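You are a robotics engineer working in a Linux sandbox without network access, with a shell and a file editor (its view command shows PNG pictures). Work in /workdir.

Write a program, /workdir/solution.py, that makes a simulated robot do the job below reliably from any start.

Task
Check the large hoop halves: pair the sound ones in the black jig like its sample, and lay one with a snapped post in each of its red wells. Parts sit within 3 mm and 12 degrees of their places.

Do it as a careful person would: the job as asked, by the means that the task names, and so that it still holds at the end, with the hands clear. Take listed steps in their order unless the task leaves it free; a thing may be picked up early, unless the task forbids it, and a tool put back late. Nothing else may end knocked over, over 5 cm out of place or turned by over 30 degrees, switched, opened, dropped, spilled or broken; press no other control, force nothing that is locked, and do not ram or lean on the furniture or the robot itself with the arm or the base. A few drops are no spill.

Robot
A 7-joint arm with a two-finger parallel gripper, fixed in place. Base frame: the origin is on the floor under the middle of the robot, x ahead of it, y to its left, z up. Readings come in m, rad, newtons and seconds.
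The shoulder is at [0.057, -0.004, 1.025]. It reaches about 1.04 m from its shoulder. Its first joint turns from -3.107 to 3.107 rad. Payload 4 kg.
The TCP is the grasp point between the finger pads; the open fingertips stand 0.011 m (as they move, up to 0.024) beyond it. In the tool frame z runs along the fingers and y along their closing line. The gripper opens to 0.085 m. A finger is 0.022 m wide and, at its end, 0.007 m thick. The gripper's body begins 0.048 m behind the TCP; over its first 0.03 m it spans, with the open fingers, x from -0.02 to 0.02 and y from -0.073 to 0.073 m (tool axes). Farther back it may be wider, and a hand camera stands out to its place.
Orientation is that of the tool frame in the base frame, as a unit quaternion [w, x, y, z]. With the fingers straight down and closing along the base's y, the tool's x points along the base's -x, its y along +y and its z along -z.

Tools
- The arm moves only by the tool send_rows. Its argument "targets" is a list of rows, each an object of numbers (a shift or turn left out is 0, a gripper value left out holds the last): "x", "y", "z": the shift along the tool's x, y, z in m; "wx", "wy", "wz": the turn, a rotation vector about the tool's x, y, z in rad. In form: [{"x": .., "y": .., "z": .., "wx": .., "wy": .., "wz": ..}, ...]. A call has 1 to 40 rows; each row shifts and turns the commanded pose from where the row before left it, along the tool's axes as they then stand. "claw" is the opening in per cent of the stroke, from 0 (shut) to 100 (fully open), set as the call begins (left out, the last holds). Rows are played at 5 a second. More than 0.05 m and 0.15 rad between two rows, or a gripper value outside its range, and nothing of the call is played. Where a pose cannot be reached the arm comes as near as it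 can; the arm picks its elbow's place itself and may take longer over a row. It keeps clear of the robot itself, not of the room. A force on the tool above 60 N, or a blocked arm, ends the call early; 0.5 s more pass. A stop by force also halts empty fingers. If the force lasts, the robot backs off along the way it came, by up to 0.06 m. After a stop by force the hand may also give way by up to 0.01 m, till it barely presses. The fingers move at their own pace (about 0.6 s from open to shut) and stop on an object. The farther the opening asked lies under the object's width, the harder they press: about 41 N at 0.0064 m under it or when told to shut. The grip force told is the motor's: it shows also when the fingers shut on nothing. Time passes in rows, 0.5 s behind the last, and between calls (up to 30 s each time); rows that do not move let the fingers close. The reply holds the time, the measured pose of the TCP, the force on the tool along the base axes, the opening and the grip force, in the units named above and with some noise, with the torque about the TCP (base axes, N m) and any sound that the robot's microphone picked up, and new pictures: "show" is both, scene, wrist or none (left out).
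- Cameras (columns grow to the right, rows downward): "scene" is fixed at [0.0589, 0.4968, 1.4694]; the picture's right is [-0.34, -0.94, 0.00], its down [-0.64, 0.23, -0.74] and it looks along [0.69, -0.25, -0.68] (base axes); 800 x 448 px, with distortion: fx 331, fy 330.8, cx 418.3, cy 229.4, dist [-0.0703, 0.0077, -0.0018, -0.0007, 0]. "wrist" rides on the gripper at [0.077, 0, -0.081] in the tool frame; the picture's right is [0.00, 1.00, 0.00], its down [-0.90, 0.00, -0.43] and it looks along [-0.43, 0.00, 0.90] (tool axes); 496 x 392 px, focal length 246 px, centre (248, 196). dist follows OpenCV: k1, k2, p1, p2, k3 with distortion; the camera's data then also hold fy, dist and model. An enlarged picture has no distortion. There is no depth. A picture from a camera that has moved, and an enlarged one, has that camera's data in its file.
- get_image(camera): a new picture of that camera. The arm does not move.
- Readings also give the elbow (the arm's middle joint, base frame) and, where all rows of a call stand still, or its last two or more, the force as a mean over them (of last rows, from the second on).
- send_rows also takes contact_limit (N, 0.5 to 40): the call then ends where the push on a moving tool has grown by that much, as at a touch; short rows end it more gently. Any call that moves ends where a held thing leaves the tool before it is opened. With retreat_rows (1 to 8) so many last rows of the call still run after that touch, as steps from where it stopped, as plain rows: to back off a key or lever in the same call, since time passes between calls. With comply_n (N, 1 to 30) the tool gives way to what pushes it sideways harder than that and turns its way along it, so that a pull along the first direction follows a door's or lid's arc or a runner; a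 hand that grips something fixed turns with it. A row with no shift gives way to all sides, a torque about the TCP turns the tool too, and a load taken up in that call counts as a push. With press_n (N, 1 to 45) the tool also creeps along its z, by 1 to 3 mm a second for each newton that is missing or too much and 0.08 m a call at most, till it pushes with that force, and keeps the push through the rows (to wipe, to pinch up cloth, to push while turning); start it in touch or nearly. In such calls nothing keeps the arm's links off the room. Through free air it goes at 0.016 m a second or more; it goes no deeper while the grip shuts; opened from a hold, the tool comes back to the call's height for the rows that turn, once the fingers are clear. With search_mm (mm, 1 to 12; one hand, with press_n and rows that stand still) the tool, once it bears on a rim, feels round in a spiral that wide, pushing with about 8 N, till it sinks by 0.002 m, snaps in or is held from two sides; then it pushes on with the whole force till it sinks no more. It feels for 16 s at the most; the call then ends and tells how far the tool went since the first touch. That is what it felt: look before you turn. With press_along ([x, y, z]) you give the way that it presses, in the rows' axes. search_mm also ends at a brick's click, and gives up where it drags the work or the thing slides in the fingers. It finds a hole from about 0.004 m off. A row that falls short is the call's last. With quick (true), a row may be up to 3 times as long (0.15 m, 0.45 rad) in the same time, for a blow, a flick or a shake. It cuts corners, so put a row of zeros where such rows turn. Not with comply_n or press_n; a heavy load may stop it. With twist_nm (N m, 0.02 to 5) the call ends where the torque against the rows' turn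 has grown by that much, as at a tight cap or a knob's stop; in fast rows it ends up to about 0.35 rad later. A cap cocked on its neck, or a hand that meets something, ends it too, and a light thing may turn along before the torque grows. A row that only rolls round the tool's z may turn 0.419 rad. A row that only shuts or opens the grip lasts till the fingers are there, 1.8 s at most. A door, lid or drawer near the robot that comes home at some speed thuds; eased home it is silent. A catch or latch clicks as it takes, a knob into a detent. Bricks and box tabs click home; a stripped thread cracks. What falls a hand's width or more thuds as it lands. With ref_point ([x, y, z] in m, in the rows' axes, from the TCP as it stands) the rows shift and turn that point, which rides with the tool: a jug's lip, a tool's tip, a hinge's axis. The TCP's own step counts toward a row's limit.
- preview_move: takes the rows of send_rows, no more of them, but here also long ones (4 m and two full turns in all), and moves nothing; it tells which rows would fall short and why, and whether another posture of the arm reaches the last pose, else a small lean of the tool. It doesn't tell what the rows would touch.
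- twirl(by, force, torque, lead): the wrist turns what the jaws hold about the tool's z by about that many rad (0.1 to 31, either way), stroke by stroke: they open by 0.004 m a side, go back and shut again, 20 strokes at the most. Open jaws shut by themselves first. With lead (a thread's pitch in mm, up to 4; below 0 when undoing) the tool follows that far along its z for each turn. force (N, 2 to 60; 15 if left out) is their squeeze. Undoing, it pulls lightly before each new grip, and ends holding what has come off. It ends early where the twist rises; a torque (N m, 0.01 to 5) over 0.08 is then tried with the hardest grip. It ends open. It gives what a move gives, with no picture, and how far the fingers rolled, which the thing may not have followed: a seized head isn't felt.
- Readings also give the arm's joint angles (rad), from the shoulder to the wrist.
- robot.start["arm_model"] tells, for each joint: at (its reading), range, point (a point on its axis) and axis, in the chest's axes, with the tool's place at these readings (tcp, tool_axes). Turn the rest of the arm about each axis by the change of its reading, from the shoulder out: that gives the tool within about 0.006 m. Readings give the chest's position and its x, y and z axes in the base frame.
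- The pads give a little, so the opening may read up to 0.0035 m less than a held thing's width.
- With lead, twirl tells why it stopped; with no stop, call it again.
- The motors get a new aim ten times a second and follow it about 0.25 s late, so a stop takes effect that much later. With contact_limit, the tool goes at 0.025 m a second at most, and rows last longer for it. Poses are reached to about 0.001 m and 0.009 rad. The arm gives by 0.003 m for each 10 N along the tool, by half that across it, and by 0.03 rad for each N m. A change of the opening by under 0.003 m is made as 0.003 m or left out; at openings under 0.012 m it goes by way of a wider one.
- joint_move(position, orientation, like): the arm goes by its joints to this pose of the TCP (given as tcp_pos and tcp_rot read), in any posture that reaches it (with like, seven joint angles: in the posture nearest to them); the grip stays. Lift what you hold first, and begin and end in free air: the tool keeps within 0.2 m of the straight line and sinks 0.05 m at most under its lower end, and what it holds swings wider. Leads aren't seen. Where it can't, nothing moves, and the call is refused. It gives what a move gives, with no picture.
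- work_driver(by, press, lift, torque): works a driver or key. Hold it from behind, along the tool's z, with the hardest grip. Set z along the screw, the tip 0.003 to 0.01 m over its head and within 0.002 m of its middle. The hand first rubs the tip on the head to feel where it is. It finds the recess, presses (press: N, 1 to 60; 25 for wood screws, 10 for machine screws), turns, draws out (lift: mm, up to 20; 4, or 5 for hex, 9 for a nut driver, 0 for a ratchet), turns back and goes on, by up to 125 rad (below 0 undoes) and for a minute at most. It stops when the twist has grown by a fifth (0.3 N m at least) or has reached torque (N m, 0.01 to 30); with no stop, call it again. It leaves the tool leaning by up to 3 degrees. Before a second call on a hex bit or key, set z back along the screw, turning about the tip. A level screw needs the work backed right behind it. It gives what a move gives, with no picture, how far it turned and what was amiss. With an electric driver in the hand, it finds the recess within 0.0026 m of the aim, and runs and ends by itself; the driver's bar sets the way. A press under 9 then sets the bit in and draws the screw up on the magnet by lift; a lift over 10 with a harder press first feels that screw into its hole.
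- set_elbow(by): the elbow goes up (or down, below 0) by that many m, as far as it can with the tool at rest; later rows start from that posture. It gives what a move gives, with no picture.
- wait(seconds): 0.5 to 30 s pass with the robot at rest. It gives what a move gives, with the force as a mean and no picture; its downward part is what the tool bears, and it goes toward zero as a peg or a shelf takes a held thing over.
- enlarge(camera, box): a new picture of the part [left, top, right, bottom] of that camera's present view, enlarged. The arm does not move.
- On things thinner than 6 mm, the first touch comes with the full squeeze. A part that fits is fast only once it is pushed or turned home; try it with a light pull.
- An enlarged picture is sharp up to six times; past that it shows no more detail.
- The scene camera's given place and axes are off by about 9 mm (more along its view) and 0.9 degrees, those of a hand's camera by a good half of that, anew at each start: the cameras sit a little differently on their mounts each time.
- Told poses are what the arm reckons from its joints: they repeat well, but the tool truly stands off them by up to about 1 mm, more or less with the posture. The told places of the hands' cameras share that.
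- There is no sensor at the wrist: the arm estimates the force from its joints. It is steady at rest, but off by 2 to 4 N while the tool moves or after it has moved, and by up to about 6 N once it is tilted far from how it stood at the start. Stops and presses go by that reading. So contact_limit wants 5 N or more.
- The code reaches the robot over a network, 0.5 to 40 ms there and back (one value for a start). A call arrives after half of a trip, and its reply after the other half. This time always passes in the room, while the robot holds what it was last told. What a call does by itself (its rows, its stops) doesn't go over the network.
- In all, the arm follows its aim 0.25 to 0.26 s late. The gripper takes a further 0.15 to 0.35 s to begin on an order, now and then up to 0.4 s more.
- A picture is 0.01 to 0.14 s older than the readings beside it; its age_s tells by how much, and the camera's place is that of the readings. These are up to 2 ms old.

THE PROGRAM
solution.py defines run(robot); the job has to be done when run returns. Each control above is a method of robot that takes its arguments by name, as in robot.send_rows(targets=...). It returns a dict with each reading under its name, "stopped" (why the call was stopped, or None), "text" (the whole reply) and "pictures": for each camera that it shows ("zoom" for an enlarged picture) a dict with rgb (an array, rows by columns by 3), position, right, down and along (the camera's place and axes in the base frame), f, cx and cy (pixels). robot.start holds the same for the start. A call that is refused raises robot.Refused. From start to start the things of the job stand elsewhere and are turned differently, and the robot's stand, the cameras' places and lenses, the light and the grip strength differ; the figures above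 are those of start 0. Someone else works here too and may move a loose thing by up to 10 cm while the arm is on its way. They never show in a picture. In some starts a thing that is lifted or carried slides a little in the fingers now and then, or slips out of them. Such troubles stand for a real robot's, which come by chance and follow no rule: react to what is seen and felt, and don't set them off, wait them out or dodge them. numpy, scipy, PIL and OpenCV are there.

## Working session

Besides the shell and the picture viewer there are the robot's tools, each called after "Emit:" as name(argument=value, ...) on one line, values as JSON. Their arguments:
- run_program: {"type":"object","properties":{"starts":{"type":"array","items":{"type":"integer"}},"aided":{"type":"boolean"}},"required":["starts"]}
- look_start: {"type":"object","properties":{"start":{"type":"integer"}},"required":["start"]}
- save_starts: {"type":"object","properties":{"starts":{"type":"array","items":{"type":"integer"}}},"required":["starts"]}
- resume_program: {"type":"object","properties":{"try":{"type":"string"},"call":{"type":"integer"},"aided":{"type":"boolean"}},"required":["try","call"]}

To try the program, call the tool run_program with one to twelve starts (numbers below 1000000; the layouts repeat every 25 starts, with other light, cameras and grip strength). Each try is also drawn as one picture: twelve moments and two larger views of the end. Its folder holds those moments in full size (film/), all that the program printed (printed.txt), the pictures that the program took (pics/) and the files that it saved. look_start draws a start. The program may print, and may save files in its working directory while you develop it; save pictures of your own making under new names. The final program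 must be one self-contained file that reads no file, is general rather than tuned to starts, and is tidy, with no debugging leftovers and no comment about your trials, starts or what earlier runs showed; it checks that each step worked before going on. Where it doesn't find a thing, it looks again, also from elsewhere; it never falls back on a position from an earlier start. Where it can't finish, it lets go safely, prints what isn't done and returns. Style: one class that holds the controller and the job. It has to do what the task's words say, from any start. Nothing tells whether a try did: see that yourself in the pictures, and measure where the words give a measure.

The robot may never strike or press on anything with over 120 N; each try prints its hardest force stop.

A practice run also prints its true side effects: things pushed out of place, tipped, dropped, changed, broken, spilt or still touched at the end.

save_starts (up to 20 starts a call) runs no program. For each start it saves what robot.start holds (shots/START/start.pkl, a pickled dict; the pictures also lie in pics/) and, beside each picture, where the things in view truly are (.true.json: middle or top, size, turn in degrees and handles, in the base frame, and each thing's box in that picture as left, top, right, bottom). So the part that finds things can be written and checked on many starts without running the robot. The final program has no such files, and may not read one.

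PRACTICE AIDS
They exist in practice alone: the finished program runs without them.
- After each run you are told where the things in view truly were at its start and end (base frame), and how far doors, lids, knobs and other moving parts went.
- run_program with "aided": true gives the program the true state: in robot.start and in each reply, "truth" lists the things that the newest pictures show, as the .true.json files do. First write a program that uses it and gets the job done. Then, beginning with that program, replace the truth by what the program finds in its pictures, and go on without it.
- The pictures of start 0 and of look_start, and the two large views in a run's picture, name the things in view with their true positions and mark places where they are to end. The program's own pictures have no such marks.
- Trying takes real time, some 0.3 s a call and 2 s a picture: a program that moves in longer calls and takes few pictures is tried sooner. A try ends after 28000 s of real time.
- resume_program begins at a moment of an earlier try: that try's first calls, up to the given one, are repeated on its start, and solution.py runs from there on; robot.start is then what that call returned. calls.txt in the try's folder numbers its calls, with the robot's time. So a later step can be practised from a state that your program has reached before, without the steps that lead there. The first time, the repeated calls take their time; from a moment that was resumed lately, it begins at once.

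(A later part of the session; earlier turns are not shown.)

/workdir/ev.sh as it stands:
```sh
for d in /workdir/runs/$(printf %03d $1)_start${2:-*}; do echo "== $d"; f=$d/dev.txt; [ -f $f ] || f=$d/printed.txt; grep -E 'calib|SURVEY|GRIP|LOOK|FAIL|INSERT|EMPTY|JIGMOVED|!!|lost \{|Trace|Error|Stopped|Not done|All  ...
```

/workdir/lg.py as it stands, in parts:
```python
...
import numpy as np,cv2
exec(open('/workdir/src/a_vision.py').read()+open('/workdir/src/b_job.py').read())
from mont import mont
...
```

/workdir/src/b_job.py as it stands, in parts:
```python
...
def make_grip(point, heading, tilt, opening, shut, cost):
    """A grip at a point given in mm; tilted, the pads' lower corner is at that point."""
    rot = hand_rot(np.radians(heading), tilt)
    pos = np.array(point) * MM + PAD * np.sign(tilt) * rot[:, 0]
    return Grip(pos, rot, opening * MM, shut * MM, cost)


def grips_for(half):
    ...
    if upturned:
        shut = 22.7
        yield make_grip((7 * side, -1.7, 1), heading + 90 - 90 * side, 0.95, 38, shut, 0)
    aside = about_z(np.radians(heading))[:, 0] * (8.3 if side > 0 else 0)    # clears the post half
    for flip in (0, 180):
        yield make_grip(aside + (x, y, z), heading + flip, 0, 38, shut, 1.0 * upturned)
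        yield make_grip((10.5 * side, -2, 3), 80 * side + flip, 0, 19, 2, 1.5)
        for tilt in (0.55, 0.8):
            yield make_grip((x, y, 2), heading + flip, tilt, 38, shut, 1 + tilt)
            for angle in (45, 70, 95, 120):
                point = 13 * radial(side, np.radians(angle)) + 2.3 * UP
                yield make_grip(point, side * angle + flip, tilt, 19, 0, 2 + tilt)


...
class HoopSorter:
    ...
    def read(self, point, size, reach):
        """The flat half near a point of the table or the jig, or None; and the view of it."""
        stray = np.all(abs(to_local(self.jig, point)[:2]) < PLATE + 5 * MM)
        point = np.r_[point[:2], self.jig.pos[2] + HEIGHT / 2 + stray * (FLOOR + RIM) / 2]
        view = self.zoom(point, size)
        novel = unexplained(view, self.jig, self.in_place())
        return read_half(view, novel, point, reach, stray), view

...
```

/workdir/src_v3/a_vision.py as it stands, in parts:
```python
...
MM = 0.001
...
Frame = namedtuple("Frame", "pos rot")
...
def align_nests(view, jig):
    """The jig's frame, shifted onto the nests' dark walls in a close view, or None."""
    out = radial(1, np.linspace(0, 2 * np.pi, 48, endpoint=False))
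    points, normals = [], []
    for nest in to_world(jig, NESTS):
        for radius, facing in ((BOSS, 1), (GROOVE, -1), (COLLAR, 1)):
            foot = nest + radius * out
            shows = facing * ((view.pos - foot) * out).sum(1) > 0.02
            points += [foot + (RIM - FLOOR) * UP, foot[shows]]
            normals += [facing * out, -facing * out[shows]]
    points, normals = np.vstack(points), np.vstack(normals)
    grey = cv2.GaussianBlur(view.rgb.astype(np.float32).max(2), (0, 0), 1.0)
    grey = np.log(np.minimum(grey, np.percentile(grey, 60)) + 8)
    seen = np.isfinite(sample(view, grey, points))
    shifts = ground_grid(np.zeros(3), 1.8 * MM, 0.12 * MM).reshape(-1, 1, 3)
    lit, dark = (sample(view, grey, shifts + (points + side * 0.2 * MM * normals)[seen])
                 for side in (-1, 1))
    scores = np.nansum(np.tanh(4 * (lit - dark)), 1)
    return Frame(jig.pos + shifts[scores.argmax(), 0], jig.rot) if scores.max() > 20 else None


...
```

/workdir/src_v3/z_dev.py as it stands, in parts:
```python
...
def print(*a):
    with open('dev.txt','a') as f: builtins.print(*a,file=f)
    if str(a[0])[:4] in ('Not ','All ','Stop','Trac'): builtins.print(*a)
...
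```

View /tmp/m.png

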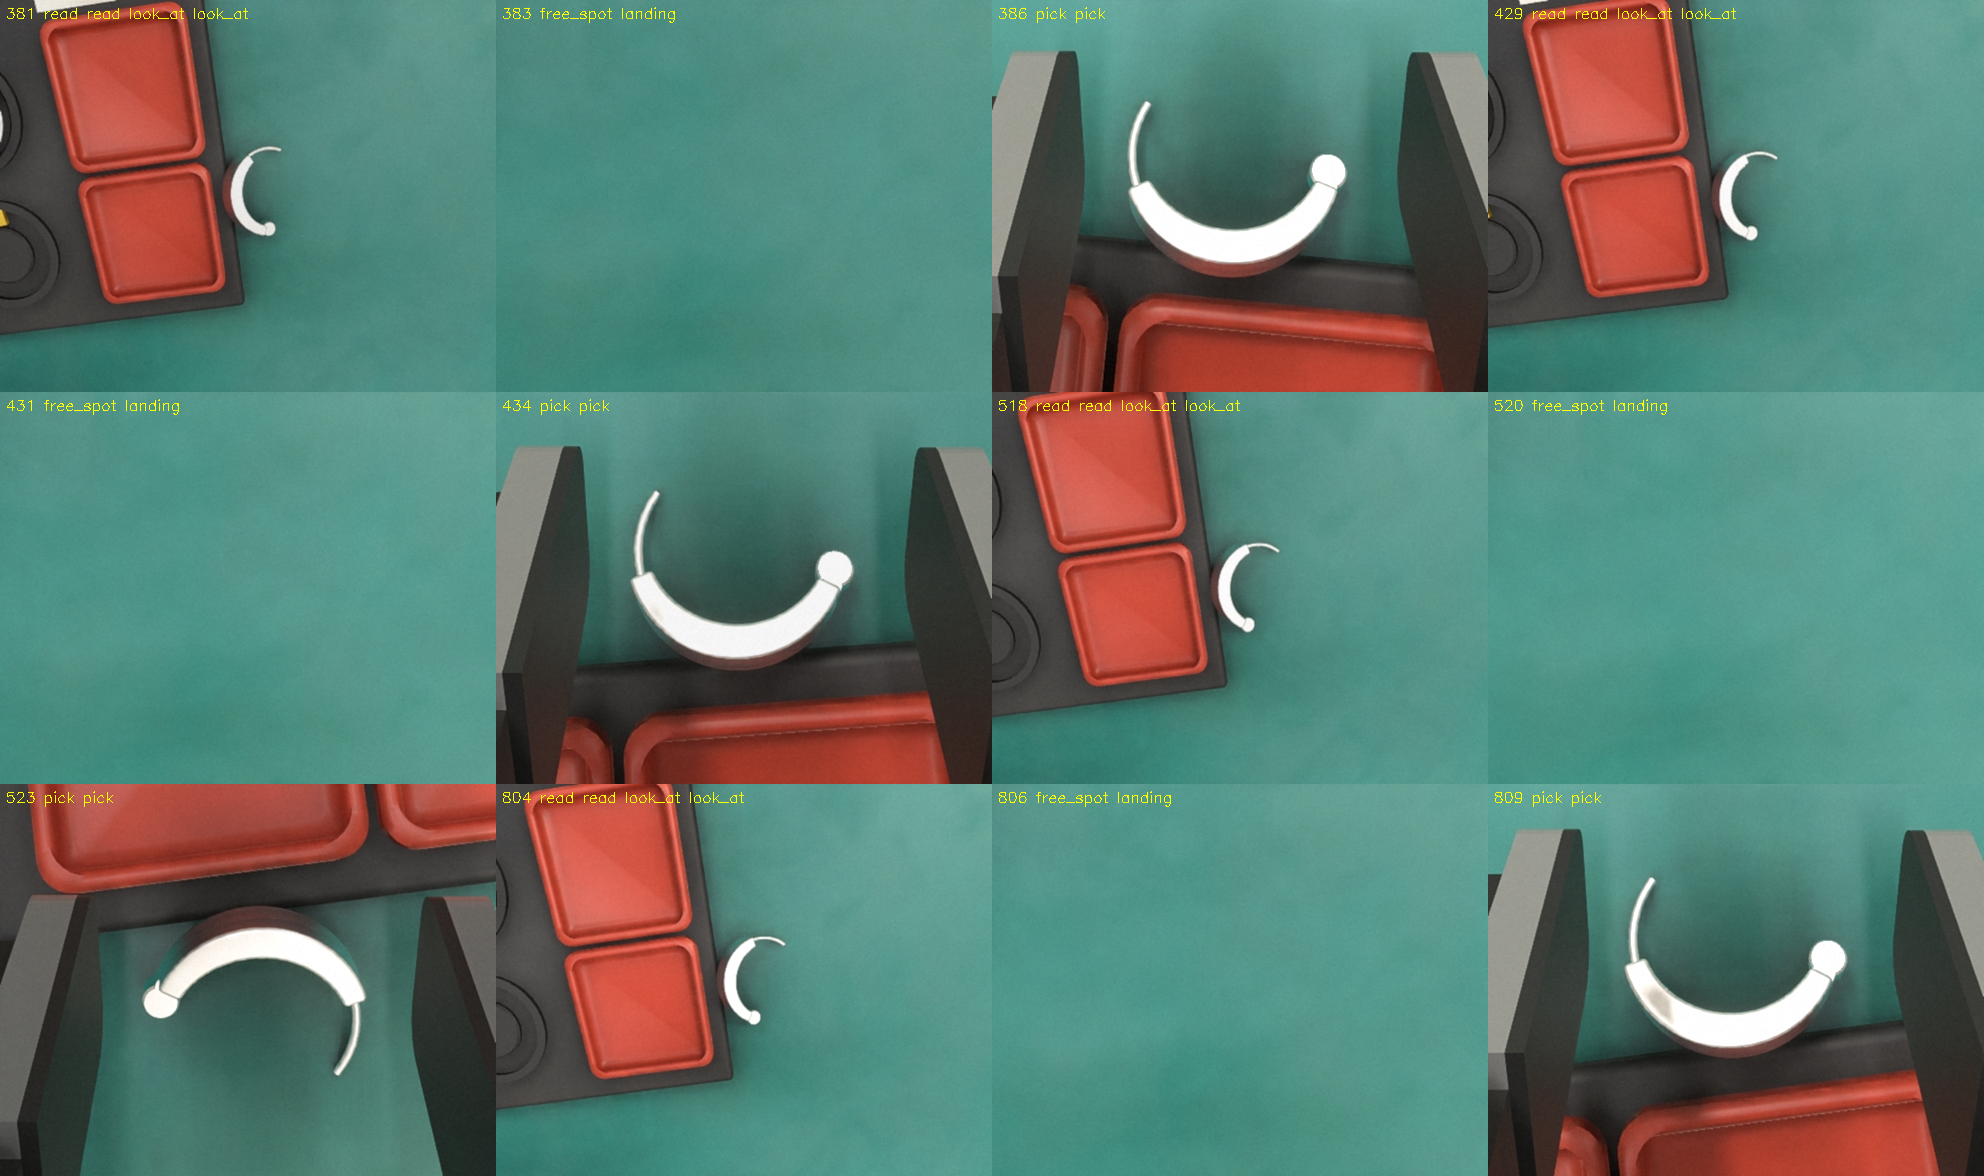

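```bash
cd /workdir && python3 - <<'E'
p='/workdir/src/b_job.py'; s=open(p).read()
a="yield make_grip((x, y, 2), heading + flip, tilt, 38, shut, 1 + tilt)"
assert a in s
s=s.replace(a,"yield make_grip((x, y, 2), heading + flip, tilt, 38, 21, 1 + tilt)")
open(p,'w').write(s)
p='/workdir/src/a_vision.py'; s=open(p).read()
a='''    scores = np.nansum(np.tanh(4 * (lit - dark)), 1)
    return Frame(jig.pos + shifts[scores.argmax(), 0], jig.rot) if scores.max() > 20 else None
'''
assert a in s
s=s.replace(a,'''    scores = np.nansum(np.tanh(4 * (lit - dark)), 1) - 5 * np.sum((shifts[:, 0] / MM) ** 2, 1)
    return Frame(jig.pos + shifts[scores.argmax(), 0], jig.rot) if scores.max() > 17 else None
''')
a='''    """The jig's frame, shifted onto the nests' dark walls in a close view, or None."""
'''
s=s.replace(a,'''    """The jig's frame, shifted onto the nests' dark walls in a close view, or None.

    The walls show poorly in the hand's shadow, so small shifts are preferred.
    """
''')
open(p,'w').write(s)
E
sh build.sh
```

```text
(no output)
```

Emit:
run_program(starts=[13012,14013,15014,16015,17016,18017,19018,20019,21020,22021,23022,24023], aided=true)

```text
start 13012: the program ran to its end; ended at 960 s after 592 calls; force stops 0; side effects: none; picture: runs/025_start13012/film.png
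truly, at the start (base frame, m): black pairing jig middle [0.675, 0.05, 0.767], turned -90.0 degrees; post half middle [0.488, 0.072, 0.764], turned 32.0 degrees; beaded catch half middle [0.627, 0.317, 0.764], turned -1.0 degrees; post half middle [0.619, 0.391, 0.764], turned -97.0 degrees; broken hoop half middle [0.537, 0.307, 0.764], turned -165.0 degrees; beaded catch half middle [0.504, -0.063, 0.764], turned 29.0 degrees; post half middle [0.712, 0.309, 0.764], turned 177.0 degrees; beaded catch half middle [0.602, 0.449, 0.764], turned 96.0 degrees; post half middle [0.652, 0.236, 0.764], turned 26.0 degrees; beaded catch half middle [0.796, -0.171, 0.764], turned 172.0 degrees; post half middle [0.553, -0.005, 0.764], turned 91.0 degrees; beaded catch half middle [0.503, 0.122, 0.764], turned -97.0 degrees; post half middle [0.647, -0.2, 0.764], turned -167.0 degrees; beaded catch half middle [0.533, -0.269, 0.764], turned 55.0 degrees; broken hoop half middle [0.877, -0.126, 0.764], turned -94.0 degrees; post half middle [0.55, -0.163, 0.764], turned -132.0 degrees
truly, at the end (base frame, m): black pairing jig middle [0.675, 0.05, 0.767], turned -90.0 degrees; post half middle [0.694, 0.107, 0.77], turned -92.0 degrees; beaded catch half middle [0.644, 0.096, 0.77], turned -90.0 degrees; post half middle [0.646, 0.058, 0.77], turned -91.0 degrees; broken hoop half middle [0.695, -0.054, 0.771], turned -91.0 degrees; beaded catch half middle [0.693, 0.046, 0.77], turned -89.0 degrees; post half middle [0.646, 0.008, 0.77], turned -91.0 degrees; beaded catch half middle [0.646, 0.046, 0.77], turned -90.0 degrees; post half middle [0.645, 0.107, 0.77], turned -91.0 degrees; beaded catch half middle [0.645, -0.004, 0.77], turned -90.0 degrees; post half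 middle [0.693, 0.058, 0.77], turned -91.0 degrees; beaded catch half middle [0.692, -0.004, 0.77], turned -90.0 degrees; post half middle [0.693, 0.008, 0.77], turned -91.0 degrees; beaded catch half middle [0.645, 0.146, 0.77], turned -90.0 degrees; broken hoop half middle [0.646, -0.055, 0.771], turned -91.0 degrees; post half middle [0.646, 0.158, 0.77], turned -91.0 degrees
All halves are in place.

start 14013: the program ran to its end; ended at 881 s after 525 calls; force stops 0; side effects: none; picture: runs/025_start14013/film.png
truly, at the start (base frame, m): black pairing jig middle [0.675, -0.05, 0.767], turned -90.0 degrees; post half middle [0.553, -0.259, 0.764], turned 131.0 degrees; beaded catch half middle [0.559, -0.016, 0.764], turned -35.0 degrees; post half middle [0.582, 0.175, 0.764], turned 29.0 degrees; broken hoop half middle [0.567, 0.229, 0.764], turned -148.0 degrees; beaded catch half middle [0.644, 0.252, 0.764], turned -46.0 degrees; post half middle [0.524, 0.144, 0.764], turned 28.0 degrees; beaded catch half middle [0.584, 0.118, 0.764], turned -137.0 degrees; post half middle [0.511, 0.005, 0.764], turned 27.0 degrees; beaded catch half middle [0.705, 0.239, 0.764], turned -79.0 degrees; post half middle [0.513, -0.171, 0.764], turned 86.0 degrees; beaded catch half middle [0.611, -0.309, 0.764], turned -140.0 degrees; post half middle [0.673, -0.358, 0.764], turned -140.0 degrees; beaded catch half middle [0.611, -0.228, 0.764], turned 41.0 degrees; broken hoop half middle [0.758, -0.225, 0.764], turned 175.0 degrees; post half middle [0.568, -0.111, 0.764], turned -135.0 degrees
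truly, at the end (base frame, m): black pairing jig middle [0.675, -0.05, 0.767], turned -90.0 degrees; post half middle [0.694, -0.092, 0.77], turned -91.0 degrees; beaded catch half middle [0.692, -0.004, 0.77], turned -90.0 degrees; post half middle [0.646, 0.057, 0.77], turned -92.0 degrees; broken hoop half middle [0.696, -0.155, 0.771], turned -90.0 degrees; beaded catch half middle [0.645, -0.004, 0.77], turned -90.0 degrees; post half middle [0.694, 0.007, 0.77], turned -92.0 degrees; beaded catch half middle [0.693, -0.054, 0.77], turned -90.0 degrees; post half middle [0.646, -0.043, 0.77], turned -91.0 degrees; beaded catch half middle [0.645, -0.055, 0.77], turned -90.0 degrees; post half middle [0.645, 0.008, 0.77], turned -91.0 degrees; beaded catch half middle [0.645, 0.046, 0.77], turned -90.0 degrees; post half middle [0.646, -0.093, 0.77], turned -91.0 degrees; beaded catch half middle [0.692, -0.105, 0.77], turned -91.0 degrees; broken hoop half middle [0.646, -0.154, 0.771], turned -90.0 degrees; post half middle [0.694, -0.042, 0.77], turned -91.0 degrees
All halves are in place.

start 15014: the program ran to its end; ended at 620 s after 368 calls; force stops 0; side effects: none; picture: runs/025_start15014/film.png
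truly, at the start (base frame, m): black pairing jig middle [0.725, -0.05, 0.767], turned -90.0 degrees; post half middle [0.612, -0.121, 0.764], turned -128.0 degrees; beaded catch half middle [0.613, 0.062, 0.764], turned -13.0 degrees; post half middle [0.631, -0.063, 0.764], turned -159.0 degrees; broken hoop half middle [0.627, 0.158, 0.764], turned 98.0 degrees; beaded catch half middle [0.598, 0.286, 0.764], turned 107.0 degrees; post half middle [0.754, 0.129, 0.764], turned -180.0 degrees; beaded catch half middle [0.696, 0.253, 0.764], turned -139.0 degrees; post half middle [0.723, 0.183, 0.764], turned -158.0 degrees; beaded catch half middle [0.707, 0.125, 0.764], turned -132.0 degrees; post half middle [0.78, -0.285, 0.764], turned 59.0 degrees; beaded catch half middle [0.688, -0.328, 0.764], turned 44.0 degrees; post half middle [0.683, -0.228, 0.764], turned 149.0 degrees; beaded catch half middle [0.566, -0.186, 0.764], turned 74.0 degrees; post half middle [0.634, -0.246, 0.764], turned -157.0 degrees; beaded catch half middle [0.789, -0.224, 0.764], turned -106.0 degrees
truly, at the end (base frame, m): black pairing jig middle [0.725, -0.05, 0.767], turned -90.0 degrees; post half middle [0.743, 0.008, 0.77], turned -92.0 degrees; beaded catch half middle [0.743, -0.005, 0.77], turned -90.0 degrees; post half middle [0.744, -0.042, 0.77], turned -91.0 degrees; broken hoop half middle [0.745, -0.156, 0.771], turned -90.0 degrees; beaded catch half middle [0.742, -0.104, 0.77], turned -90.0 degrees; post half middle [0.696, -0.042, 0.77], turned -92.0 degrees; beaded catch half middle [0.694, 0.046, 0.77], turned -90.0 degrees; post half middle [0.696, 0.007, 0.77], turned -91.0 degrees; beaded catch half middle [0.695, -0.054, 0.77], turned -91.0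 degrees; post half middle [0.696, -0.093, 0.77], turned -91.0 degrees; beaded catch half middle [0.695, -0.006, 0.77], turned -90.0 degrees; post half middle [0.695, 0.058, 0.77], turned -91.0 degrees; beaded catch half middle [0.743, -0.055, 0.77], turned -90.0 degrees; broken hoop half middle [0.696, -0.155, 0.771], turned -91.0 degrees; post half middle [0.743, -0.092, 0.77], turned -91.0 degrees
All halves are in place.

start 16015: the program ran to its end; ended at 1448 s after 941 calls; force stops 1, the hardest at 60 N; side effects: none; picture: runs/025_start16015/film.png
truly, at the start (base frame, m): black pairing jig middle [0.625, -0.1, 0.767], turned -90.0 degrees; post half middle [0.531, -0.096, 0.764], turned 116.0 degrees; beaded catch half middle [0.453, 0.035, 0.764], turned 14.0 degrees; post half middle [0.62, 0.092, 0.764], turned -114.0 degrees; broken hoop half middle [0.553, 0.113, 0.764], turned 116.0 degrees; beaded catch half middle [0.567, 0.069, 0.764], turned 111.0 degrees; post half middle [0.466, -0.045, 0.764], turned 150.0 degrees; beaded catch half middle [0.512, -0.042, 0.764], turned -173.0 degrees; post half middle [0.498, 0.05, 0.764], turned 168.0 degrees; beaded catch half middle [0.568, -0.323, 0.764], turned -125.0 degrees; post half middle [0.796, -0.324, 0.764], turned 88.0 degrees; beaded catch half middle [0.571, -0.399, 0.764], turned -93.0 degrees; post half middle [0.509, -0.313, 0.764], turned -33.0 degrees; beaded catch half middle [0.619, -0.34, 0.764], turned 6.0 degrees; broken hoop half middle [0.698, -0.4, 0.764], turned -66.0 degrees; post half middle [0.47, -0.123, 0.764], turned 0.0 degrees
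truly, at the end (base frame, m): black pairing jig middle [0.625, -0.1, 0.767], turned -90.0 degrees; post half middle [0.643, -0.092, 0.77], turned -91.0 degrees; beaded catch half middle [0.642, -0.054, 0.77], turned -90.0 degrees; post half middle [0.596, -0.092, 0.77], turned -91.0 degrees; broken hoop half middle [0.645, -0.206, 0.771], turned -90.0 degrees; beaded catch half middle [0.594, -0.004, 0.77], turned -90.0 degrees; post half middle [0.643, -0.142, 0.77], turned -91.0 degrees; beaded catch half middle [0.643, -0.154, 0.77], turned -89.0 degrees; post half middle [0.596, 0.008, 0.77], turned -91.0 degrees; beaded catch half middle [0.595, -0.054, 0.77], turned -91.0 degrees; post half middle [0.596, -0.143, 0.77], turned -92.0 degrees; beaded catch half middle [0.594, -0.104, 0.77], turned -90.0 degrees; post half middle [0.596, -0.043, 0.77], turned -91.0 degrees; beaded catch half middle [0.595, -0.154, 0.77], turned -90.0 degrees; broken hoop half middle [0.596, -0.205, 0.771], turned -91.0 degrees; post half middle [0.643, -0.043, 0.77], turned -91.0 degrees
All halves are in place.

start 17016: the program ran to its end; ended at 757 s after 462 calls; force stops 0; side effects: none; picture: runs/025_start17016/film.png
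truly, at the start (base frame, m): black pairing jig middle [0.675, 0.0, 0.767], turned -90.0 degrees; post half middle [0.502, 0.257, 0.764], turned -7.0 degrees; beaded catch half middle [0.564, 0.071, 0.764], turned -108.0 degrees; post half middle [0.691, 0.252, 0.764], turned -107.0 degrees; broken hoop half middle [0.515, 0.116, 0.764], turned 26.0 degrees; beaded catch half middle [0.607, 0.264, 0.764], turned 170.0 degrees; post half middle [0.573, 0.147, 0.764], turned -180.0 degrees; beaded catch half middle [0.562, 0.362, 0.764], turned 112.0 degrees; post half middle [0.652, 0.301, 0.764], turned -161.0 degrees; beaded catch half middle [0.71, -0.179, 0.764], turned 97.0 degrees; post half middle [0.571, 0.193, 0.764], turned -82.0 degrees; beaded catch half middle [0.548, -0.301, 0.764], turned 135.0 degrees; post half middle [0.684, -0.362, 0.764], turned 155.0 degrees; beaded catch half middle [0.727, -0.227, 0.764], turned -18.0 degrees; broken hoop half middle [0.827, -0.24, 0.764], turned -59.0 degrees; post half middle [0.598, -0.33, 0.764], turned 14.0 degrees
truly, at the end (base frame, m): black pairing jig middle [0.675, 0.0, 0.767], turned -90.0 degrees; post half middle [0.693, 0.058, 0.77], turned -92.0 degrees; beaded catch half middle [0.645, 0.096, 0.77], turned -90.0 degrees; post half middle [0.645, 0.007, 0.77], turned -92.0 degrees; broken hoop half middle [0.695, -0.106, 0.771], turned -91.0 degrees; beaded catch half middle [0.693, -0.004, 0.77], turned -91.0 degrees; post half middle [0.646, 0.108, 0.77], turned -92.0 degrees; beaded catch half middle [0.693, -0.054, 0.77], turned -89.0 degrees; post half middle [0.646, 0.058, 0.77], turned -91.0 degrees; beaded catch half middle [0.645, -0.005, 0.77], turned -91.0 degrees; post half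 middle [0.694, 0.008, 0.77], turned -92.0 degrees; beaded catch half middle [0.693, 0.046, 0.77], turned -90.0 degrees; post half middle [0.645, -0.043, 0.77], turned -91.0 degrees; beaded catch half middle [0.645, -0.055, 0.77], turned -90.0 degrees; broken hoop half middle [0.646, -0.105, 0.771], turned -91.0 degrees; post half middle [0.693, -0.043, 0.77], turned -91.0 degrees
All halves are in place.

start 18017: the program ran to its end; ended at 888 s after 555 calls; force stops 0; side effects: none; picture: runs/025_start18017/film.png
truly, at the start (base frame, m): black pairing jig middle [0.675, 0.0, 0.767], turned -90.0 degrees; post half middle [0.551, 0.095, 0.764], turned 3.0 degrees; beaded catch half middle [0.55, 0.197, 0.764], turned 74.0 degrees; post half middle [0.494, -0.03, 0.764], turned -113.0 degrees; broken hoop half middle [0.588, -0.138, 0.764], turned 6.0 degrees; beaded catch half middle [0.672, 0.355, 0.764], turned 180.0 degrees; post half middle [0.547, 0.316, 0.764], turned -173.0 degrees; beaded catch half middle [0.507, 0.265, 0.764], turned -167.0 degrees; post half middle [0.66, 0.279, 0.764], turned 24.0 degrees; beaded catch half middle [0.672, 0.186, 0.764], turned 89.0 degrees; post half middle [0.525, 0.018, 0.764], turned 174.0 degrees; beaded catch half middle [0.84, -0.228, 0.764], turned -81.0 degrees; post half middle [0.7, -0.217, 0.764], turned -149.0 degrees; beaded catch half middle [0.67, -0.389, 0.764], turned -61.0 degrees; broken hoop half middle [0.631, -0.25, 0.764], turned -90.0 degrees; post half middle [0.512, -0.226, 0.764], turned -29.0 degrees
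truly, at the end (base frame, m): black pairing jig middle [0.675, 0.0, 0.767], turned -90.0 degrees; post half middle [0.693, 0.057, 0.77], turned -92.0 degrees; beaded catch half middle [0.692, 0.045, 0.77], turned -90.0 degrees; post half middle [0.693, -0.043, 0.77], turned -91.0 degrees; broken hoop half middle [0.695, -0.105, 0.771], turned -91.0 degrees; beaded catch half middle [0.645, 0.095, 0.77], turned -90.0 degrees; post half middle [0.646, 0.107, 0.77], turned -91.0 degrees; beaded catch half middle [0.693, -0.005, 0.77], turned -91.0 degrees; post half middle [0.645, 0.007, 0.77], turned -91.0 degrees; beaded catch half middle [0.693, -0.054, 0.77], turned -89.0 degrees; post half middle [0.646, 0.057, 0.77], turned -91.0 degrees; beaded catch half middle [0.644, -0.054, 0.77], turned -90.0 degrees; post half middle [0.645, -0.043, 0.77], turned -92.0 degrees; beaded catch half middle [0.645, 0.045, 0.77], turned -89.0 degrees; broken hoop half middle [0.646, -0.106, 0.771], turned -91.0 degrees; post half middle [0.694, 0.007, 0.77], turned -92.0 degrees
All halves are in place.

start 19018: the program ran to its end; ended at 639 s after 376 calls; force stops 0; side effects: none; picture: runs/025_start19018/film.png
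truly, at the start (base frame, m): black pairing jig middle [0.725, -0.1, 0.767], turned -90.0 degrees; post half middle [0.726, 0.074, 0.764], turned -174.0 degrees; beaded catch half middle [0.619, -0.054, 0.764], turned -1.0 degrees; post half middle [0.624, 0.228, 0.764], turned -24.0 degrees; broken hoop half middle [0.681, 0.125, 0.764], turned 136.0 degrees; beaded catch half middle [0.571, -0.017, 0.764], turned 47.0 degrees; post half middle [0.575, -0.145, 0.764], turned -167.0 degrees; beaded catch half middle [0.627, -0.103, 0.764], turned 29.0 degrees; post half middle [0.596, 0.13, 0.764], turned 70.0 degrees; beaded catch half middle [0.662, -0.463, 0.764], turned 142.0 degrees; post half middle [0.662, -0.348, 0.764], turned 60.0 degrees; beaded catch half middle [0.785, -0.318, 0.764], turned -126.0 degrees; post half middle [0.547, -0.088, 0.764], turned 130.0 degrees; beaded catch half middle [0.627, -0.005, 0.764], turned 5.0 degrees; broken hoop half middle [0.617, -0.233, 0.764], turned 161.0 degrees; post half middle [0.557, -0.332, 0.764], turned 98.0 degrees
truly, at the end (base frame, m): black pairing jig middle [0.725, -0.1, 0.767], turned -90.0 degrees; post half middle [0.696, -0.092, 0.77], turned -91.0 degrees; beaded catch half middle [0.742, -0.154, 0.77], turned -89.0 degrees; post half middle [0.696, -0.043, 0.77], turned -90.0 degrees; broken hoop half middle [0.697, -0.205, 0.771], turned -90.0 degrees; beaded catch half middle [0.743, -0.055, 0.77], turned -92.0 degrees; post half middle [0.743, -0.092, 0.77], turned -91.0 degrees; beaded catch half middle [0.695, -0.005, 0.77], turned -90.0 degrees; post half middle [0.744, -0.142, 0.77], turned -91.0 degrees; beaded catch half middle [0.695, -0.054, 0.77], turned -88.0 degrees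; post half middle [0.696, -0.142, 0.77], turned -91.0 degrees; beaded catch half middle [0.695, -0.104, 0.77], turned -90.0 degrees; post half middle [0.744, -0.042, 0.77], turned -91.0 degrees; beaded catch half middle [0.742, -0.105, 0.77], turned -90.0 degrees; broken hoop half middle [0.746, -0.206, 0.771], turned -90.0 degrees; post half middle [0.696, 0.008, 0.77], turned -91.0 degrees
All halves are in place.

start 20019: the program ran to its end; ended at 626 s after 383 calls; force stops 0; side effects: none; picture: runs/025_start20019/film.png
truly, at the start (base frame, m): black pairing jig middle [0.725, -0.05, 0.767], turned -90.0 degrees; post half middle [0.616, 0.168, 0.764], turned 65.0 degrees; beaded catch half middle [0.616, 0.118, 0.764], turned -125.0 degrees; post half middle [0.622, -0.112, 0.764], turned 13.0 degrees; broken hoop half middle [0.605, 0.265, 0.764], turned 15.0 degrees; beaded catch half middle [0.556, 0.308, 0.764], turned 122.0 degrees; post half middle [0.604, -0.019, 0.764], turned 19.0 degrees; beaded catch half middle [0.541, 0.11, 0.764], turned 89.0 degrees; post half middle [0.587, 0.038, 0.764], turned 145.0 degrees; beaded catch half middle [0.575, -0.4, 0.764], turned -55.0 degrees; post half middle [0.601, -0.177, 0.764], turned -48.0 degrees; beaded catch half middle [0.532, -0.149, 0.764], turned -131.0 degrees; post half middle [0.635, -0.245, 0.764], turned -82.0 degrees; beaded catch half middle [0.726, -0.295, 0.764], turned -94.0 degrees; broken hoop half middle [0.767, -0.373, 0.764], turned 148.0 degrees; post half middle [0.718, -0.249, 0.764], turned -141.0 degrees
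truly, at the end (base frame, m): black pairing jig middle [0.725, -0.05, 0.767], turned -90.0 degrees; post half middle [0.696, -0.043, 0.77], turned -91.0 degrees; beaded catch half middle [0.695, -0.004, 0.77], turned -91.0 degrees; post half middle [0.696, 0.057, 0.77], turned -92.0 degrees; broken hoop half middle [0.745, -0.156, 0.771], turned -91.0 degrees; beaded catch half middle [0.743, -0.104, 0.77], turned -90.0 degrees; post half middle [0.744, -0.043, 0.77], turned -92.0 degrees; beaded catch half middle [0.743, -0.055, 0.77], turned -90.0 degrees; post half middle [0.744, 0.008, 0.77], turned -91.0 degrees; beaded catch half middle [0.695, -0.054, 0.77], turned -89.0 degrees; post half middle [0.744, -0.093, 0.77], turned -92.0 degrees; beaded catch half middle [0.695, 0.046, 0.77], turned -90.0 degrees; post half middle [0.696, 0.008, 0.77], turned -92.0 degrees; beaded catch half middle [0.695, -0.105, 0.77], turned -89.0 degrees; broken hoop half middle [0.696, -0.155, 0.771], turned -91.0 degrees; post half middle [0.695, -0.092, 0.77], turned -91.0 degrees
All halves are in place.

start 21020: the program ran to its end; ended at 536 s after 327 calls; force stops 0; side effects: none; picture: runs/025_start21020/film.png
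truly, at the start (base frame, m): black pairing jig middle [0.513, 0.371, 0.767], turned -45.0 degrees; post half middle [0.257, 0.421, 0.764], turned -129.0 degrees; beaded catch half middle [0.388, 0.359, 0.764], turned 47.0 degrees; post half middle [0.337, 0.373, 0.764], turned 135.0 degrees; broken hoop half middle [0.352, 0.477, 0.764], turned -13.0 degrees; beaded catch half middle [0.221, 0.466, 0.764], turned 85.0 degrees; post half middle [0.296, 0.634, 0.764], turned 50.0 degrees; beaded catch half middle [0.395, 0.5, 0.764], turned -148.0 degrees; post half middle [0.286, 0.533, 0.764], turned 156.0 degrees; beaded catch half middle [0.648, 0.223, 0.764], turned -55.0 degrees; post half middle [0.565, 0.163, 0.764], turned -161.0 degrees; beaded catch half middle [0.53, 0.127, 0.764], turned 14.0 degrees; post half middle [0.442, 0.243, 0.764], turned -42.0 degrees; beaded catch half middle [0.736, 0.141, 0.764], turned 117.0 degrees; broken hoop half middle [0.497, 0.186, 0.764], turned -60.0 degrees; post half middle [0.701, 0.042, 0.764], turned -6.0 degrees
truly, at the end (base frame, m): black pairing jig middle [0.513, 0.371, 0.767], turned -45.0 degrees; post half middle [0.52, 0.39, 0.77], turned -46.0 degrees; post half middle [0.556, 0.354, 0.77], turned -46.0 degrees; beaded catch half middle [0.494, 0.416, 0.77], turned -45.0 degrees; post half middle [0.522, 0.32, 0.77], turned -46.0 degrees; beaded catch half middle [0.494, 0.347, 0.77], turned -45.0 degrees; post half middle [0.45, 0.391, 0.77], turned -46.0 degrees; beaded catch half middle [0.459, 0.382, 0.77], turned -45.0 degrees; post half middle [0.415, 0.426, 0.77], turned -46.0 degrees; beaded catch half middle [0.528, 0.38, 0.77], turned -45.0 degrees; post half middle [0.486, 0.425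, 0.77], turned -47.0 degrees; broken hoop half middle [0.601, 0.31, 0.771], turned -45.0 degrees; post half middle [0.487, 0.355, 0.77], turned -47.0 degrees; beaded catch half middle [0.423, 0.417, 0.77], turned -46.0 degrees; magnifying glass middle [0.513, 0.541, 0.769], turned 150.0 degrees; lid middle [0.371, 0.697, 0.811], turned 139.0 degrees
All halves are in place.

start 22021: the program ran to its end; ended at 835 s after 506 calls; force stops 0; side effects: none; picture: runs/025_start22021/film.png
truly, at the start (base frame, m): black pairing jig middle [0.675, -0.1, 0.767], turned -90.0 degrees; post half middle [0.542, 0.147, 0.764], turned -8.0 degrees; beaded catch half middle [0.52, 0.03, 0.764], turned 128.0 degrees; post half middle [0.617, 0.151, 0.764], turned 116.0 degrees; broken hoop half middle [0.675, 0.1, 0.764], turned 69.0 degrees; beaded catch half middle [0.678, 0.208, 0.764], turned 95.0 degrees; post half middle [0.568, 0.08, 0.764], turned 87.0 degrees; beaded catch half middle [0.621, 0.088, 0.764], turned -146.0 degrees; post half middle [0.569, 0.223, 0.764], turned 159.0 degrees; beaded catch half middle [0.507, -0.021, 0.764], turned 43.0 degrees; post half middle [0.557, -0.108, 0.764], turned -112.0 degrees; beaded catch half middle [0.708, -0.351, 0.764], turned -6.0 degrees; post half middle [0.558, -0.044, 0.764], turned -89.0 degrees; beaded catch half middle [0.528, -0.2, 0.764], turned 61.0 degrees; broken hoop half middle [0.543, -0.295, 0.764], turned 25.0 degrees; post half middle [0.539, -0.36, 0.764], turned 169.0 degrees
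truly, at the end (base frame, m): black pairing jig middle [0.675, -0.1, 0.767], turned -90.0 degrees; post half middle [0.694, -0.142, 0.77], turned -91.0 degrees; post half middle [0.646, -0.092, 0.77], turned -91.0 degrees; broken hoop half middle [0.645, -0.206, 0.771], turned -91.0 degrees; beaded catch half middle [0.645, -0.054, 0.77], turned -90.0 degrees; post half middle [0.646, -0.042, 0.77], turned -91.0 degrees; beaded catch half middle [0.645, -0.004, 0.77], turned -90.0 degrees; post half middle [0.646, 0.008, 0.77], turned -91.0 degrees; beaded catch half middle [0.693, -0.054, 0.77], turned -90.0 degrees; post half middle [0.693, -0.043, 0.77], turned -91.0 degrees; beaded catch half middle [0.645, -0.154, 0.77], turned -89.0 degrees; post half middle [0.694, -0.093, 0.77], turned -92.0 degrees; beaded catch half middle [0.693, -0.105, 0.77], turned -91.0 degrees; broken hoop half middle [0.695, -0.205, 0.771], turned -90.0 degrees; post half middle [0.646, -0.142, 0.77], turned -91.0 degrees; beaded catch half middle [0.645, -0.104, 0.77], turned -90.0 degrees
All halves are in place.

start 23022: the program ran to its end; ended at 985 s after 605 calls; force stops 0; side effects: none; picture: runs/025_start23022/film.png
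truly, at the start (base frame, m): black pairing jig middle [0.675, 0.0, 0.767], turned -90.0 degrees; post half middle [0.772, -0.185, 0.764], turned 44.0 degrees; beaded catch half middle [0.511, -0.107, 0.764], turned -61.0 degrees; post half middle [0.662, 0.176, 0.764], turned 140.0 degrees; broken hoop half middle [0.694, 0.232, 0.764], turned -30.0 degrees; beaded catch half middle [0.553, 0.09, 0.764], turned 122.0 degrees; post half middle [0.552, 0.197, 0.764], turned 176.0 degrees; beaded catch half middle [0.619, 0.272, 0.764], turned -122.0 degrees; post half middle [0.567, 0.371, 0.764], turned -21.0 degrees; beaded catch half middle [0.559, 0.022, 0.764], turned -169.0 degrees; post half middle [0.546, -0.23, 0.764], turned 158.0 degrees; beaded catch half middle [0.554, -0.051, 0.764], turned -91.0 degrees; post half middle [0.65, -0.235, 0.764], turned 68.0 degrees; beaded catch half middle [0.625, -0.181, 0.764], turned 28.0 degrees; broken hoop half middle [0.613, -0.29, 0.764], turned 162.0 degrees; post half middle [0.686, -0.302, 0.764], turned 96.0 degrees
truly, at the end (base frame, m): black pairing jig middle [0.675, 0.0, 0.767], turned -90.0 degrees; post half middle [0.645, -0.042, 0.77], turned -90.0 degrees; beaded catch half middle [0.645, 0.096, 0.77], turned -88.0 degrees; post half middle [0.693, -0.042, 0.77], turned -91.0 degrees; broken hoop half middle [0.646, -0.106, 0.771], turned -91.0 degrees; beaded catch half middle [0.693, -0.005, 0.77], turned -91.0 degrees; post half middle [0.693, 0.058, 0.77], turned -91.0 degrees; beaded catch half middle [0.645, -0.005, 0.77], turned -89.0 degrees; post half middle [0.646, 0.057, 0.77], turned -91.0 degrees; beaded catch half middle [0.693, -0.055, 0.77], turned -89.0 degrees; post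 half middle [0.693, 0.008, 0.77], turned -92.0 degrees; beaded catch half middle [0.693, 0.046, 0.77], turned -90.0 degrees; post half middle [0.646, 0.108, 0.77], turned -91.0 degrees; beaded catch half middle [0.645, 0.046, 0.77], turned -89.0 degrees; broken hoop half middle [0.694, -0.105, 0.771], turned -91.0 degrees; post half middle [0.646, 0.008, 0.77], turned -91.0 degrees
All halves are in place.

start 24023: the program ran to its end; ended at 689 s after 409 calls; force stops 0; side effects: none; picture: runs/025_start24023/film.png
truly, at the start (base frame, m): black pairing jig middle [0.725, -0.05, 0.767], turned -90.0 degrees; post half middle [0.593, -0.028, 0.764], turned 157.0 degrees; beaded catch half middle [0.586, 0.128, 0.764], turned 87.0 degrees; post half middle [0.586, 0.084, 0.764], turned -23.0 degrees; broken hoop half middle [0.63, 0.279, 0.764], turned 74.0 degrees; beaded catch half middle [0.684, 0.244, 0.764], turned 110.0 degrees; post half middle [0.693, 0.3, 0.764], turned -6.0 degrees; beaded catch half middle [0.577, 0.184, 0.764], turned -179.0 degrees; post half middle [0.714, 0.175, 0.764], turned 67.0 degrees; beaded catch half middle [0.658, 0.168, 0.764], turned -40.0 degrees; post half middle [0.612, -0.079, 0.764], turned -79.0 degrees; beaded catch half middle [0.765, -0.407, 0.764], turned 43.0 degrees; post half middle [0.636, -0.225, 0.764], turned 125.0 degrees; beaded catch half middle [0.597, -0.363, 0.764], turned 73.0 degrees; broken hoop half middle [0.643, -0.314, 0.764], turned 17.0 degrees; post half middle [0.709, -0.235, 0.764], turned 62.0 degrees
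truly, at the end (base frame, m): black pairing jig middle [0.725, -0.05, 0.767], turned -90.0 degrees; post half middle [0.743, 0.007, 0.77], turned -92.0 degrees; beaded catch half middle [0.743, -0.104, 0.77], turned -90.0 degrees; post half middle [0.696, 0.057, 0.77], turned -92.0 degrees; broken hoop half middle [0.745, -0.155, 0.771], turned -90.0 degrees; beaded catch half middle [0.695, -0.055, 0.77], turned -90.0 degrees; post half middle [0.696, -0.093, 0.77], turned -92.0 degrees; beaded catch half middle [0.743, -0.055, 0.77], turned -90.0 degrees; post half middle [0.696, 0.007, 0.77], turned -92.0 degrees; beaded catch half middle [0.695, 0.045, 0.77], turned -90.0 degrees; post half middle [0.744, -0.043, 0.77], turned -91.0 degrees; beaded catch half middle [0.695, -0.105, 0.77], turned -90.0 degrees; post half middle [0.744, -0.093, 0.77], turned -91.0 degrees; beaded catch half middle [0.695, -0.005, 0.77], turned -91.0 degrees; broken hoop half middle [0.696, -0.155, 0.771], turned -91.0 degrees; post half middle [0.696, -0.043, 0.77], turned -91.0 degrees
All halves are in place.
```

```bash
cd /workdir && N=70 W=160 sh ev.sh 25 16015 | grep -v SURVEY; grep -n -B5 -A5 '!!.*passed its' runs/025_start16015/dev.txt | cut -c1-290; for s in 13012 14013 17016 18017 22021 23022; do N=60 W=120 sh ev.sh 25 $s | grep -v -E 'SURVEY|GRIP|calib True|All halves|HELDFAIL|RELEASE'; done
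```

```text
== /workdir/runs/025_start16015
[11 38] calib True [-0.0063  0.0018 -0.0014  0.0056 -0.0006  0.0042] [ 0.6249 -0.0994  0.7599] -90.03
[37 66]  LOOK flat post [468.5 -45.1 763.6] yaw 149.5 sc 0.86 -0.07 | T post h [0.466, -0.045, 0.764] 150.0 0
[39 68]  LOOK flat catch [453.9  35.1 763.6] yaw 14.1 sc 1.00 -0.1 | T beaded [0.453, 0.035, 0.764] 14.0 0
[41 70]  LOOK flat broken [553.1 112.4 763.6] yaw 115.5 sc 0.90 0.09 | T broken [0.553, 0.113, 0.764] 116.0 0
[43 74]  LOOK flat broken [ 696.8 -399.   763.6] yaw -66.3 sc 0.87 0.02 | T broken [0.698, -0.4, 0.764] -66.0 0
   !! 79 send_rows ['stopped in row 12: the held thing left the tool; the commanded pose is now the measured one'] [0.6156, -0.0633, 0.8114] 0.0223 [-0.278, 0.8
[79 135]  RELEASE-EMPTY 0.0223 0.1 [ 0.6155 -0.0633  0.7874]
[109 179]  LOOK standing STANDINGc [582.2 -21.4 763.6] yaw 59.6 sc 0.00 False | T post h [0.585, -0.022, 0.776] 151.0 90
[111 181]  LOOK standing STANDINGc [582.3 -21.3 763.6] yaw 59.6 sc 0.00 False | T post h [0.585, -0.022, 0.776] 151.0 90
[111 181]  GRIP (1, array([-0.53, -0.  ,  0.  ]), 0.014) r 0.52
[150 240]  LOOK standing STANDINGc [615.1 203.8 763.6] yaw 10.6 sc 0.00 False | T post h [0.615, 0.203, 0.77] 102.0 90
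[152 243]  LOOK flat post [468.5 -45.4 763.6] yaw 149.4 sc 0.87 0.01 | T post h [0.466, -0.045, 0.764] 150.0 0
[154 245]  LOOK flat broken [553.  112.5 763.6] yaw 115.5 sc 0.90 0.07 | T broken [0.553, 0.113, 0.764] 116.0 0
[156 249]  LOOK flat broken [ 696.9 -398.8  763.6] yaw -66.2 sc 0.86 0.08 | T broken [0.698, -0.4, 0.764] -66.0 0
[158 253]  LOOK standing STANDINGc [614.9 204.2 763.6] yaw 10.3 sc 0.00 False | T post h [0.615, 0.203, 0.77] 102.0 90
[196 315]  LOOK flat post [468.3 -45.4 763.6] yaw 149.3 sc 0.86 0.16 | T post h [0.466, -0.045, 0.764] 150.0 0
[198 317]  LOOK flat catch [511.1 -41.5 763.6] yaw -173.1 sc 1.00 -0.13 | T beaded [0.512, -0.042, 0.764] -173.0 0
[200 319]  LOOK flat catch [567.2  69.6 763.6] yaw 110.9 sc 1.00 -0.03 | T beaded [0.567, 0.069, 0.764] 111.0 0
[202 320]  LOOK flat broken [552.9 112.3 763.6] yaw 115.7 sc 0.90 0.07 | T broken [0.553, 0.113, 0.764] 116.0 0
[204 322]  LOOK flat UPTURNEDc [548.1 195.5 763.6] yaw 116.7 sc 0.89 1.12 | T post h [0.548, 0.193, 0.764] -64.0 180
[206 325]  LOOK flat catch [ 490.4 -188.9  763.6] yaw -141.6 sc 1.00 -0.13 | T none
[208 328]  LOOK flat catch [ 619.8 -340.1  763.6] yaw 6.5 sc 1.00 -0.06 | T beaded [0.619, -0.34, 0.764] 6.0 0
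[210 330]  LOOK flat catch [ 566.6 -323.1  763.6] yaw -125.1 sc 1.00 -0.15 | T beaded [0.568, -0.323, 0.764] -125.0 0
[212 332]  LOOK flat catch [ 570.3 -399.2  763.6] yaw -93.0 sc 1.00 -0.08 | T beaded [0.571, -0.399, 0.764] -93.0 0
[214 334]  LOOK flat broken [ 696.5 -399.1  763.6] yaw -66.1 sc 0.86 0.11 | T broken [0.698, -0.4, 0.764] -66.0 0
[216 338]  LOOK upturned UPTURNEDc [547.9 195.8 763.6] yaw 116.4 sc 0.89 1.03 | T post h [0.548, 0.193, 0.764] -64.0 180
[229 362]  LOOK standing STANDINGc [617.7 196.3 763.6] yaw 102.7 sc 0.00 False | T post h [0.618, 0.196, 0.77] 11.0 90
[317 509]  HELDFAIL [1.46 0.48] 8.4 0.52 0.0313 align [-0.72 -0.12] 781.2 | T beaded [0.643, -0.154, 0.781] -89.0 10
[365 582]  INSERT True 2 5 [0.22 0.23 0.4 ] 0.1 [-0.8, -0.5, 0.7]
   !! 405 send_rows ['stopped in row 5: the held thing left the tool; the commanded pose is now the measured one'] [0.5409, -0.2112, 0.8116] 0.0223 [0.0, 0.855,
[405 654]  RELEASE-EMPTY 0.0223 0.0 [ 0.5409 -0.2112  0.7876]
   !! 494 send_rows ['stopped in row 10: the held thing left the tool; the commanded pose is now the measured one'] [0.592, -0.107, 0.8028] 0.0252 [0.326, 1.004
[494 793]  RELEASE-EMPTY 0.0252 0.1 [ 0.592  -0.1072  0.7788]
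[535 850]  LOOK flat catch [ 588.9 -166.3  770.1] yaw -96.9 sc 1.00 -0.01 | T beaded [0.59, -0.166, 0.77] -97.0 0
[535 850]  GRIP (1, array([ 1.21, -0.  ,  0.  ]), 0.038) r 0.557
[600 947]  GRIP (1.8, array([-1.37,  0.8 ,  0.  ]), 0.038) r 0.802
[607 959]  RELEASE-EMPTY 0.0212 0.1 [ 0.7976 -0.3314  0.7696]
[609 962]  PICKFAIL 0.0371 0.1 z 23.8
[647 1016]  GRIP (2.55, array([-0.44,  0.55,  0.  ]), 0.019) r 0.815
[698 1106]  HELDFAIL [ 1.13 -0.14] -5.9 0.67 0.0281 align None 781.6 | T broken [0.645, -0.205, 0.782] -97.0 1
[758 1201]  GRIP (1.55, array([-0.92,  0.55,  0.  ]), 0.038) r 0.759
   !! 789 send_rows ['stopped in row 1: the force on the tool passed its limit at 60 N (the readings are from after the stop); the commanded pose is now the mea
[812 1278]  SITSFAIL 14 [-2.76  0.12] -0.1 sc 0.91 ov 1.78 al None | T broken [0.645, -0.203, 0.771] -90.0 0
[829 1294] INSPECT lost {14} [ 0.625  -0.0994  0.7599]
[838 1315]  LOOK flat broken [ 644.3 -201.8  770.3] yaw -90.6 sc 0.87 0.12 | T broken [0.645, -0.203, 0.771] -90.0 0
[838 1315]  GRIP (1, array([ 0.16, -0.  ,  0.  ]), 0.019) r 0.624
All halves are in place.
395-[769 1218] HANDLE 15 broken [ 548.6 -331.6  765. ] yaw -68.4 sc 0.86
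396-[771 1221]  read broken [ 548.3 -332.   763.6] yaw -68.4 sc 0.90 | T broken [0.549, -0.333, 0.764] -68.0 0
397-[777 1232]  pick 0.0284 19.8 z 3.9
398-[779 1234]  held [-0.24 -0.22] 0.3 0.66 0.0284 align None 781.2 | T broken [0.596, -0.205, 0.782] -90.0 0
399-[788 1249]  insert True 1 9 [-0.09  0.43 -0.3 ] 0.1 [1.4, 0.9, -0.3]
400:   !! 789 send_rows ['stopped in row 1: the force on the tool passed its limit at 60 N (the readings are from after the stop); the commanded pose is now the measured one'] [0.5968, -0.2051, 0.797] 0.0371 [0.033, 0.984, 0.798, 1.367, -0.738, 1.093, -0.452]
401-[789 1250]  drift [-0.74  0.43  1.2 ] -76.0
402-[791 1252]  sits 15 [-1.08  0.19] -0.9 sc 0.93 ov 0.11 al None | T broken [0.596, -0.205, 0.771] -91.0 0
403-[792 1256]  jig [0.16 0.02 0.  ] 0.01 8
404-[794 1259]  sits 6 [-0.46  0.22] -0.9 sc 0.83 ov -0.52 al [-0.24  0.12] | T post h [0.596, 0.008, 0.77] -91.0 0
405-[794 1259]  sits 7 [-0.34 -0.39] 0.1 sc 1.0 ov -1.13 al [-0.24  0.12] | T beaded [0.594, -0.004, 0.77] -90.0 0
== /workdir/runs/025_start13012
   !! 57 send_rows ['stopped in row 12: the held thing left the tool; the commanded pose is now the measured one'] [0.56
[120 204]  PICKFAIL 0.0366 0.1 z 24.0
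[163 272]  LOOK flat STANDINGc [601.9  14.9 763.9] yaw -63.4 sc 0.00 False | T beaded [0.603, 0.019, 0.769] -35.0 42
[171 287]  PICKFAIL 0.0129 0.0 z 26.9
[207 338] !! swing [-0.812, 0.529, -0.827, 2.161, -0.033, -0.117, 0.574] [-0.81, 0.529, -0.827, 2.161, -0.033, -0.117, 0
== /workdir/runs/025_start14013
== /workdir/runs/025_start17016
[50 93]  INSERT True 2 8 [-0.69 -0.07  0.17] 0.2 [0.7, 0.2, 0.3]
[98 166]  PICKFAIL 0.0381 0.0 z 23.3
   !! 314 send_rows ['stopped in row 10: the held thing left the tool; the commanded pose is now the measured one'] [0.6
== /workdir/runs/025_start18017
   !! 44 send_rows ['stopped in row 10: the held thing left the tool; the commanded pose is now the measured one'] [0.58
   !! 77 send_rows ['stopped in row 9: the held thing left the tool; the commanded pose is now the measured one'] [0.630
[208 330] !! swing [-0.726, 0.506, -0.784, 2.178, 0.026, -0.147, 0.473] [-0.726, 0.506, -0.784, 2.178, 0.026, -0.147, 0.
== /workdir/runs/025_start22021
[182 305]  PICKFAIL 0.0372 0.0 z 23.4
== /workdir/runs/025_start23022
   !! 233 send_rows ['stopped in row 12: the held thing left the tool; the commanded pose is now the measured one'] [0.5
[279 483]  INSERT True 2 4 [-0.12  0.4  -0.49] -0.2 [-1.6, -1.4, 2.4]
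[466 788]  LOOK flat catch [643.4 -53.2 772.7] yaw -57.6 sc 1.00 0.12 | T beaded [0.644, -0.051, 0.773] -57.0 0
```

```bash
cd /workdir && sed -n 776,791p runs/025_start16015/calls.txt | tr '\n' ';'; cat > solution.py <<'E'
def run(robot):
    def show(r): print(r['t'],r['tcp_pos'],r['wrist_force'],r['ft_torque'],r['gripper_width'],r['finger_force'],r['stopped'])
    show(robot.start)
    r=robot.send_rows(targets=[dict(x=0,y=0,z=0,wx=0,wy=0,wz=0)]*2,claw=100*37/85.3); show(r)
    robot.enlarge(camera='wrist',box=[148,200,348,358])
E
python3 lg.py 25:16015 779 791; cp /tmp/m.png /tmp/a.png; python3 lg.py 24:12011 130 137; python3 -c "
import cv2,numpy as np
cv2.imwrite('/tmp/m.png',np.vstack([cv2.imread('/tmp/a.png'),cv2.imread('/tmp/m.png')])[:,:992])"
```

```text
776 1230.4 s send_rows;777 1231.9 s send_rows;778 1234.5 s send_rows;779 1234.5 s enlarge;780 1236.1 s send_rows;781 1237.8 s send_rows;782 1239.5 s send_rows;783 1241.2 s send_rows;784 1242.9 s send_rows;785 1244.6 s send_rows;786 1246.3 s send_rows;787 1248.1 s send_rows;788 1249.4 s send_rows;789 1250.3 s send_rows;790 1251.9 s send_rows;791 1251.9 s enlarge;
```

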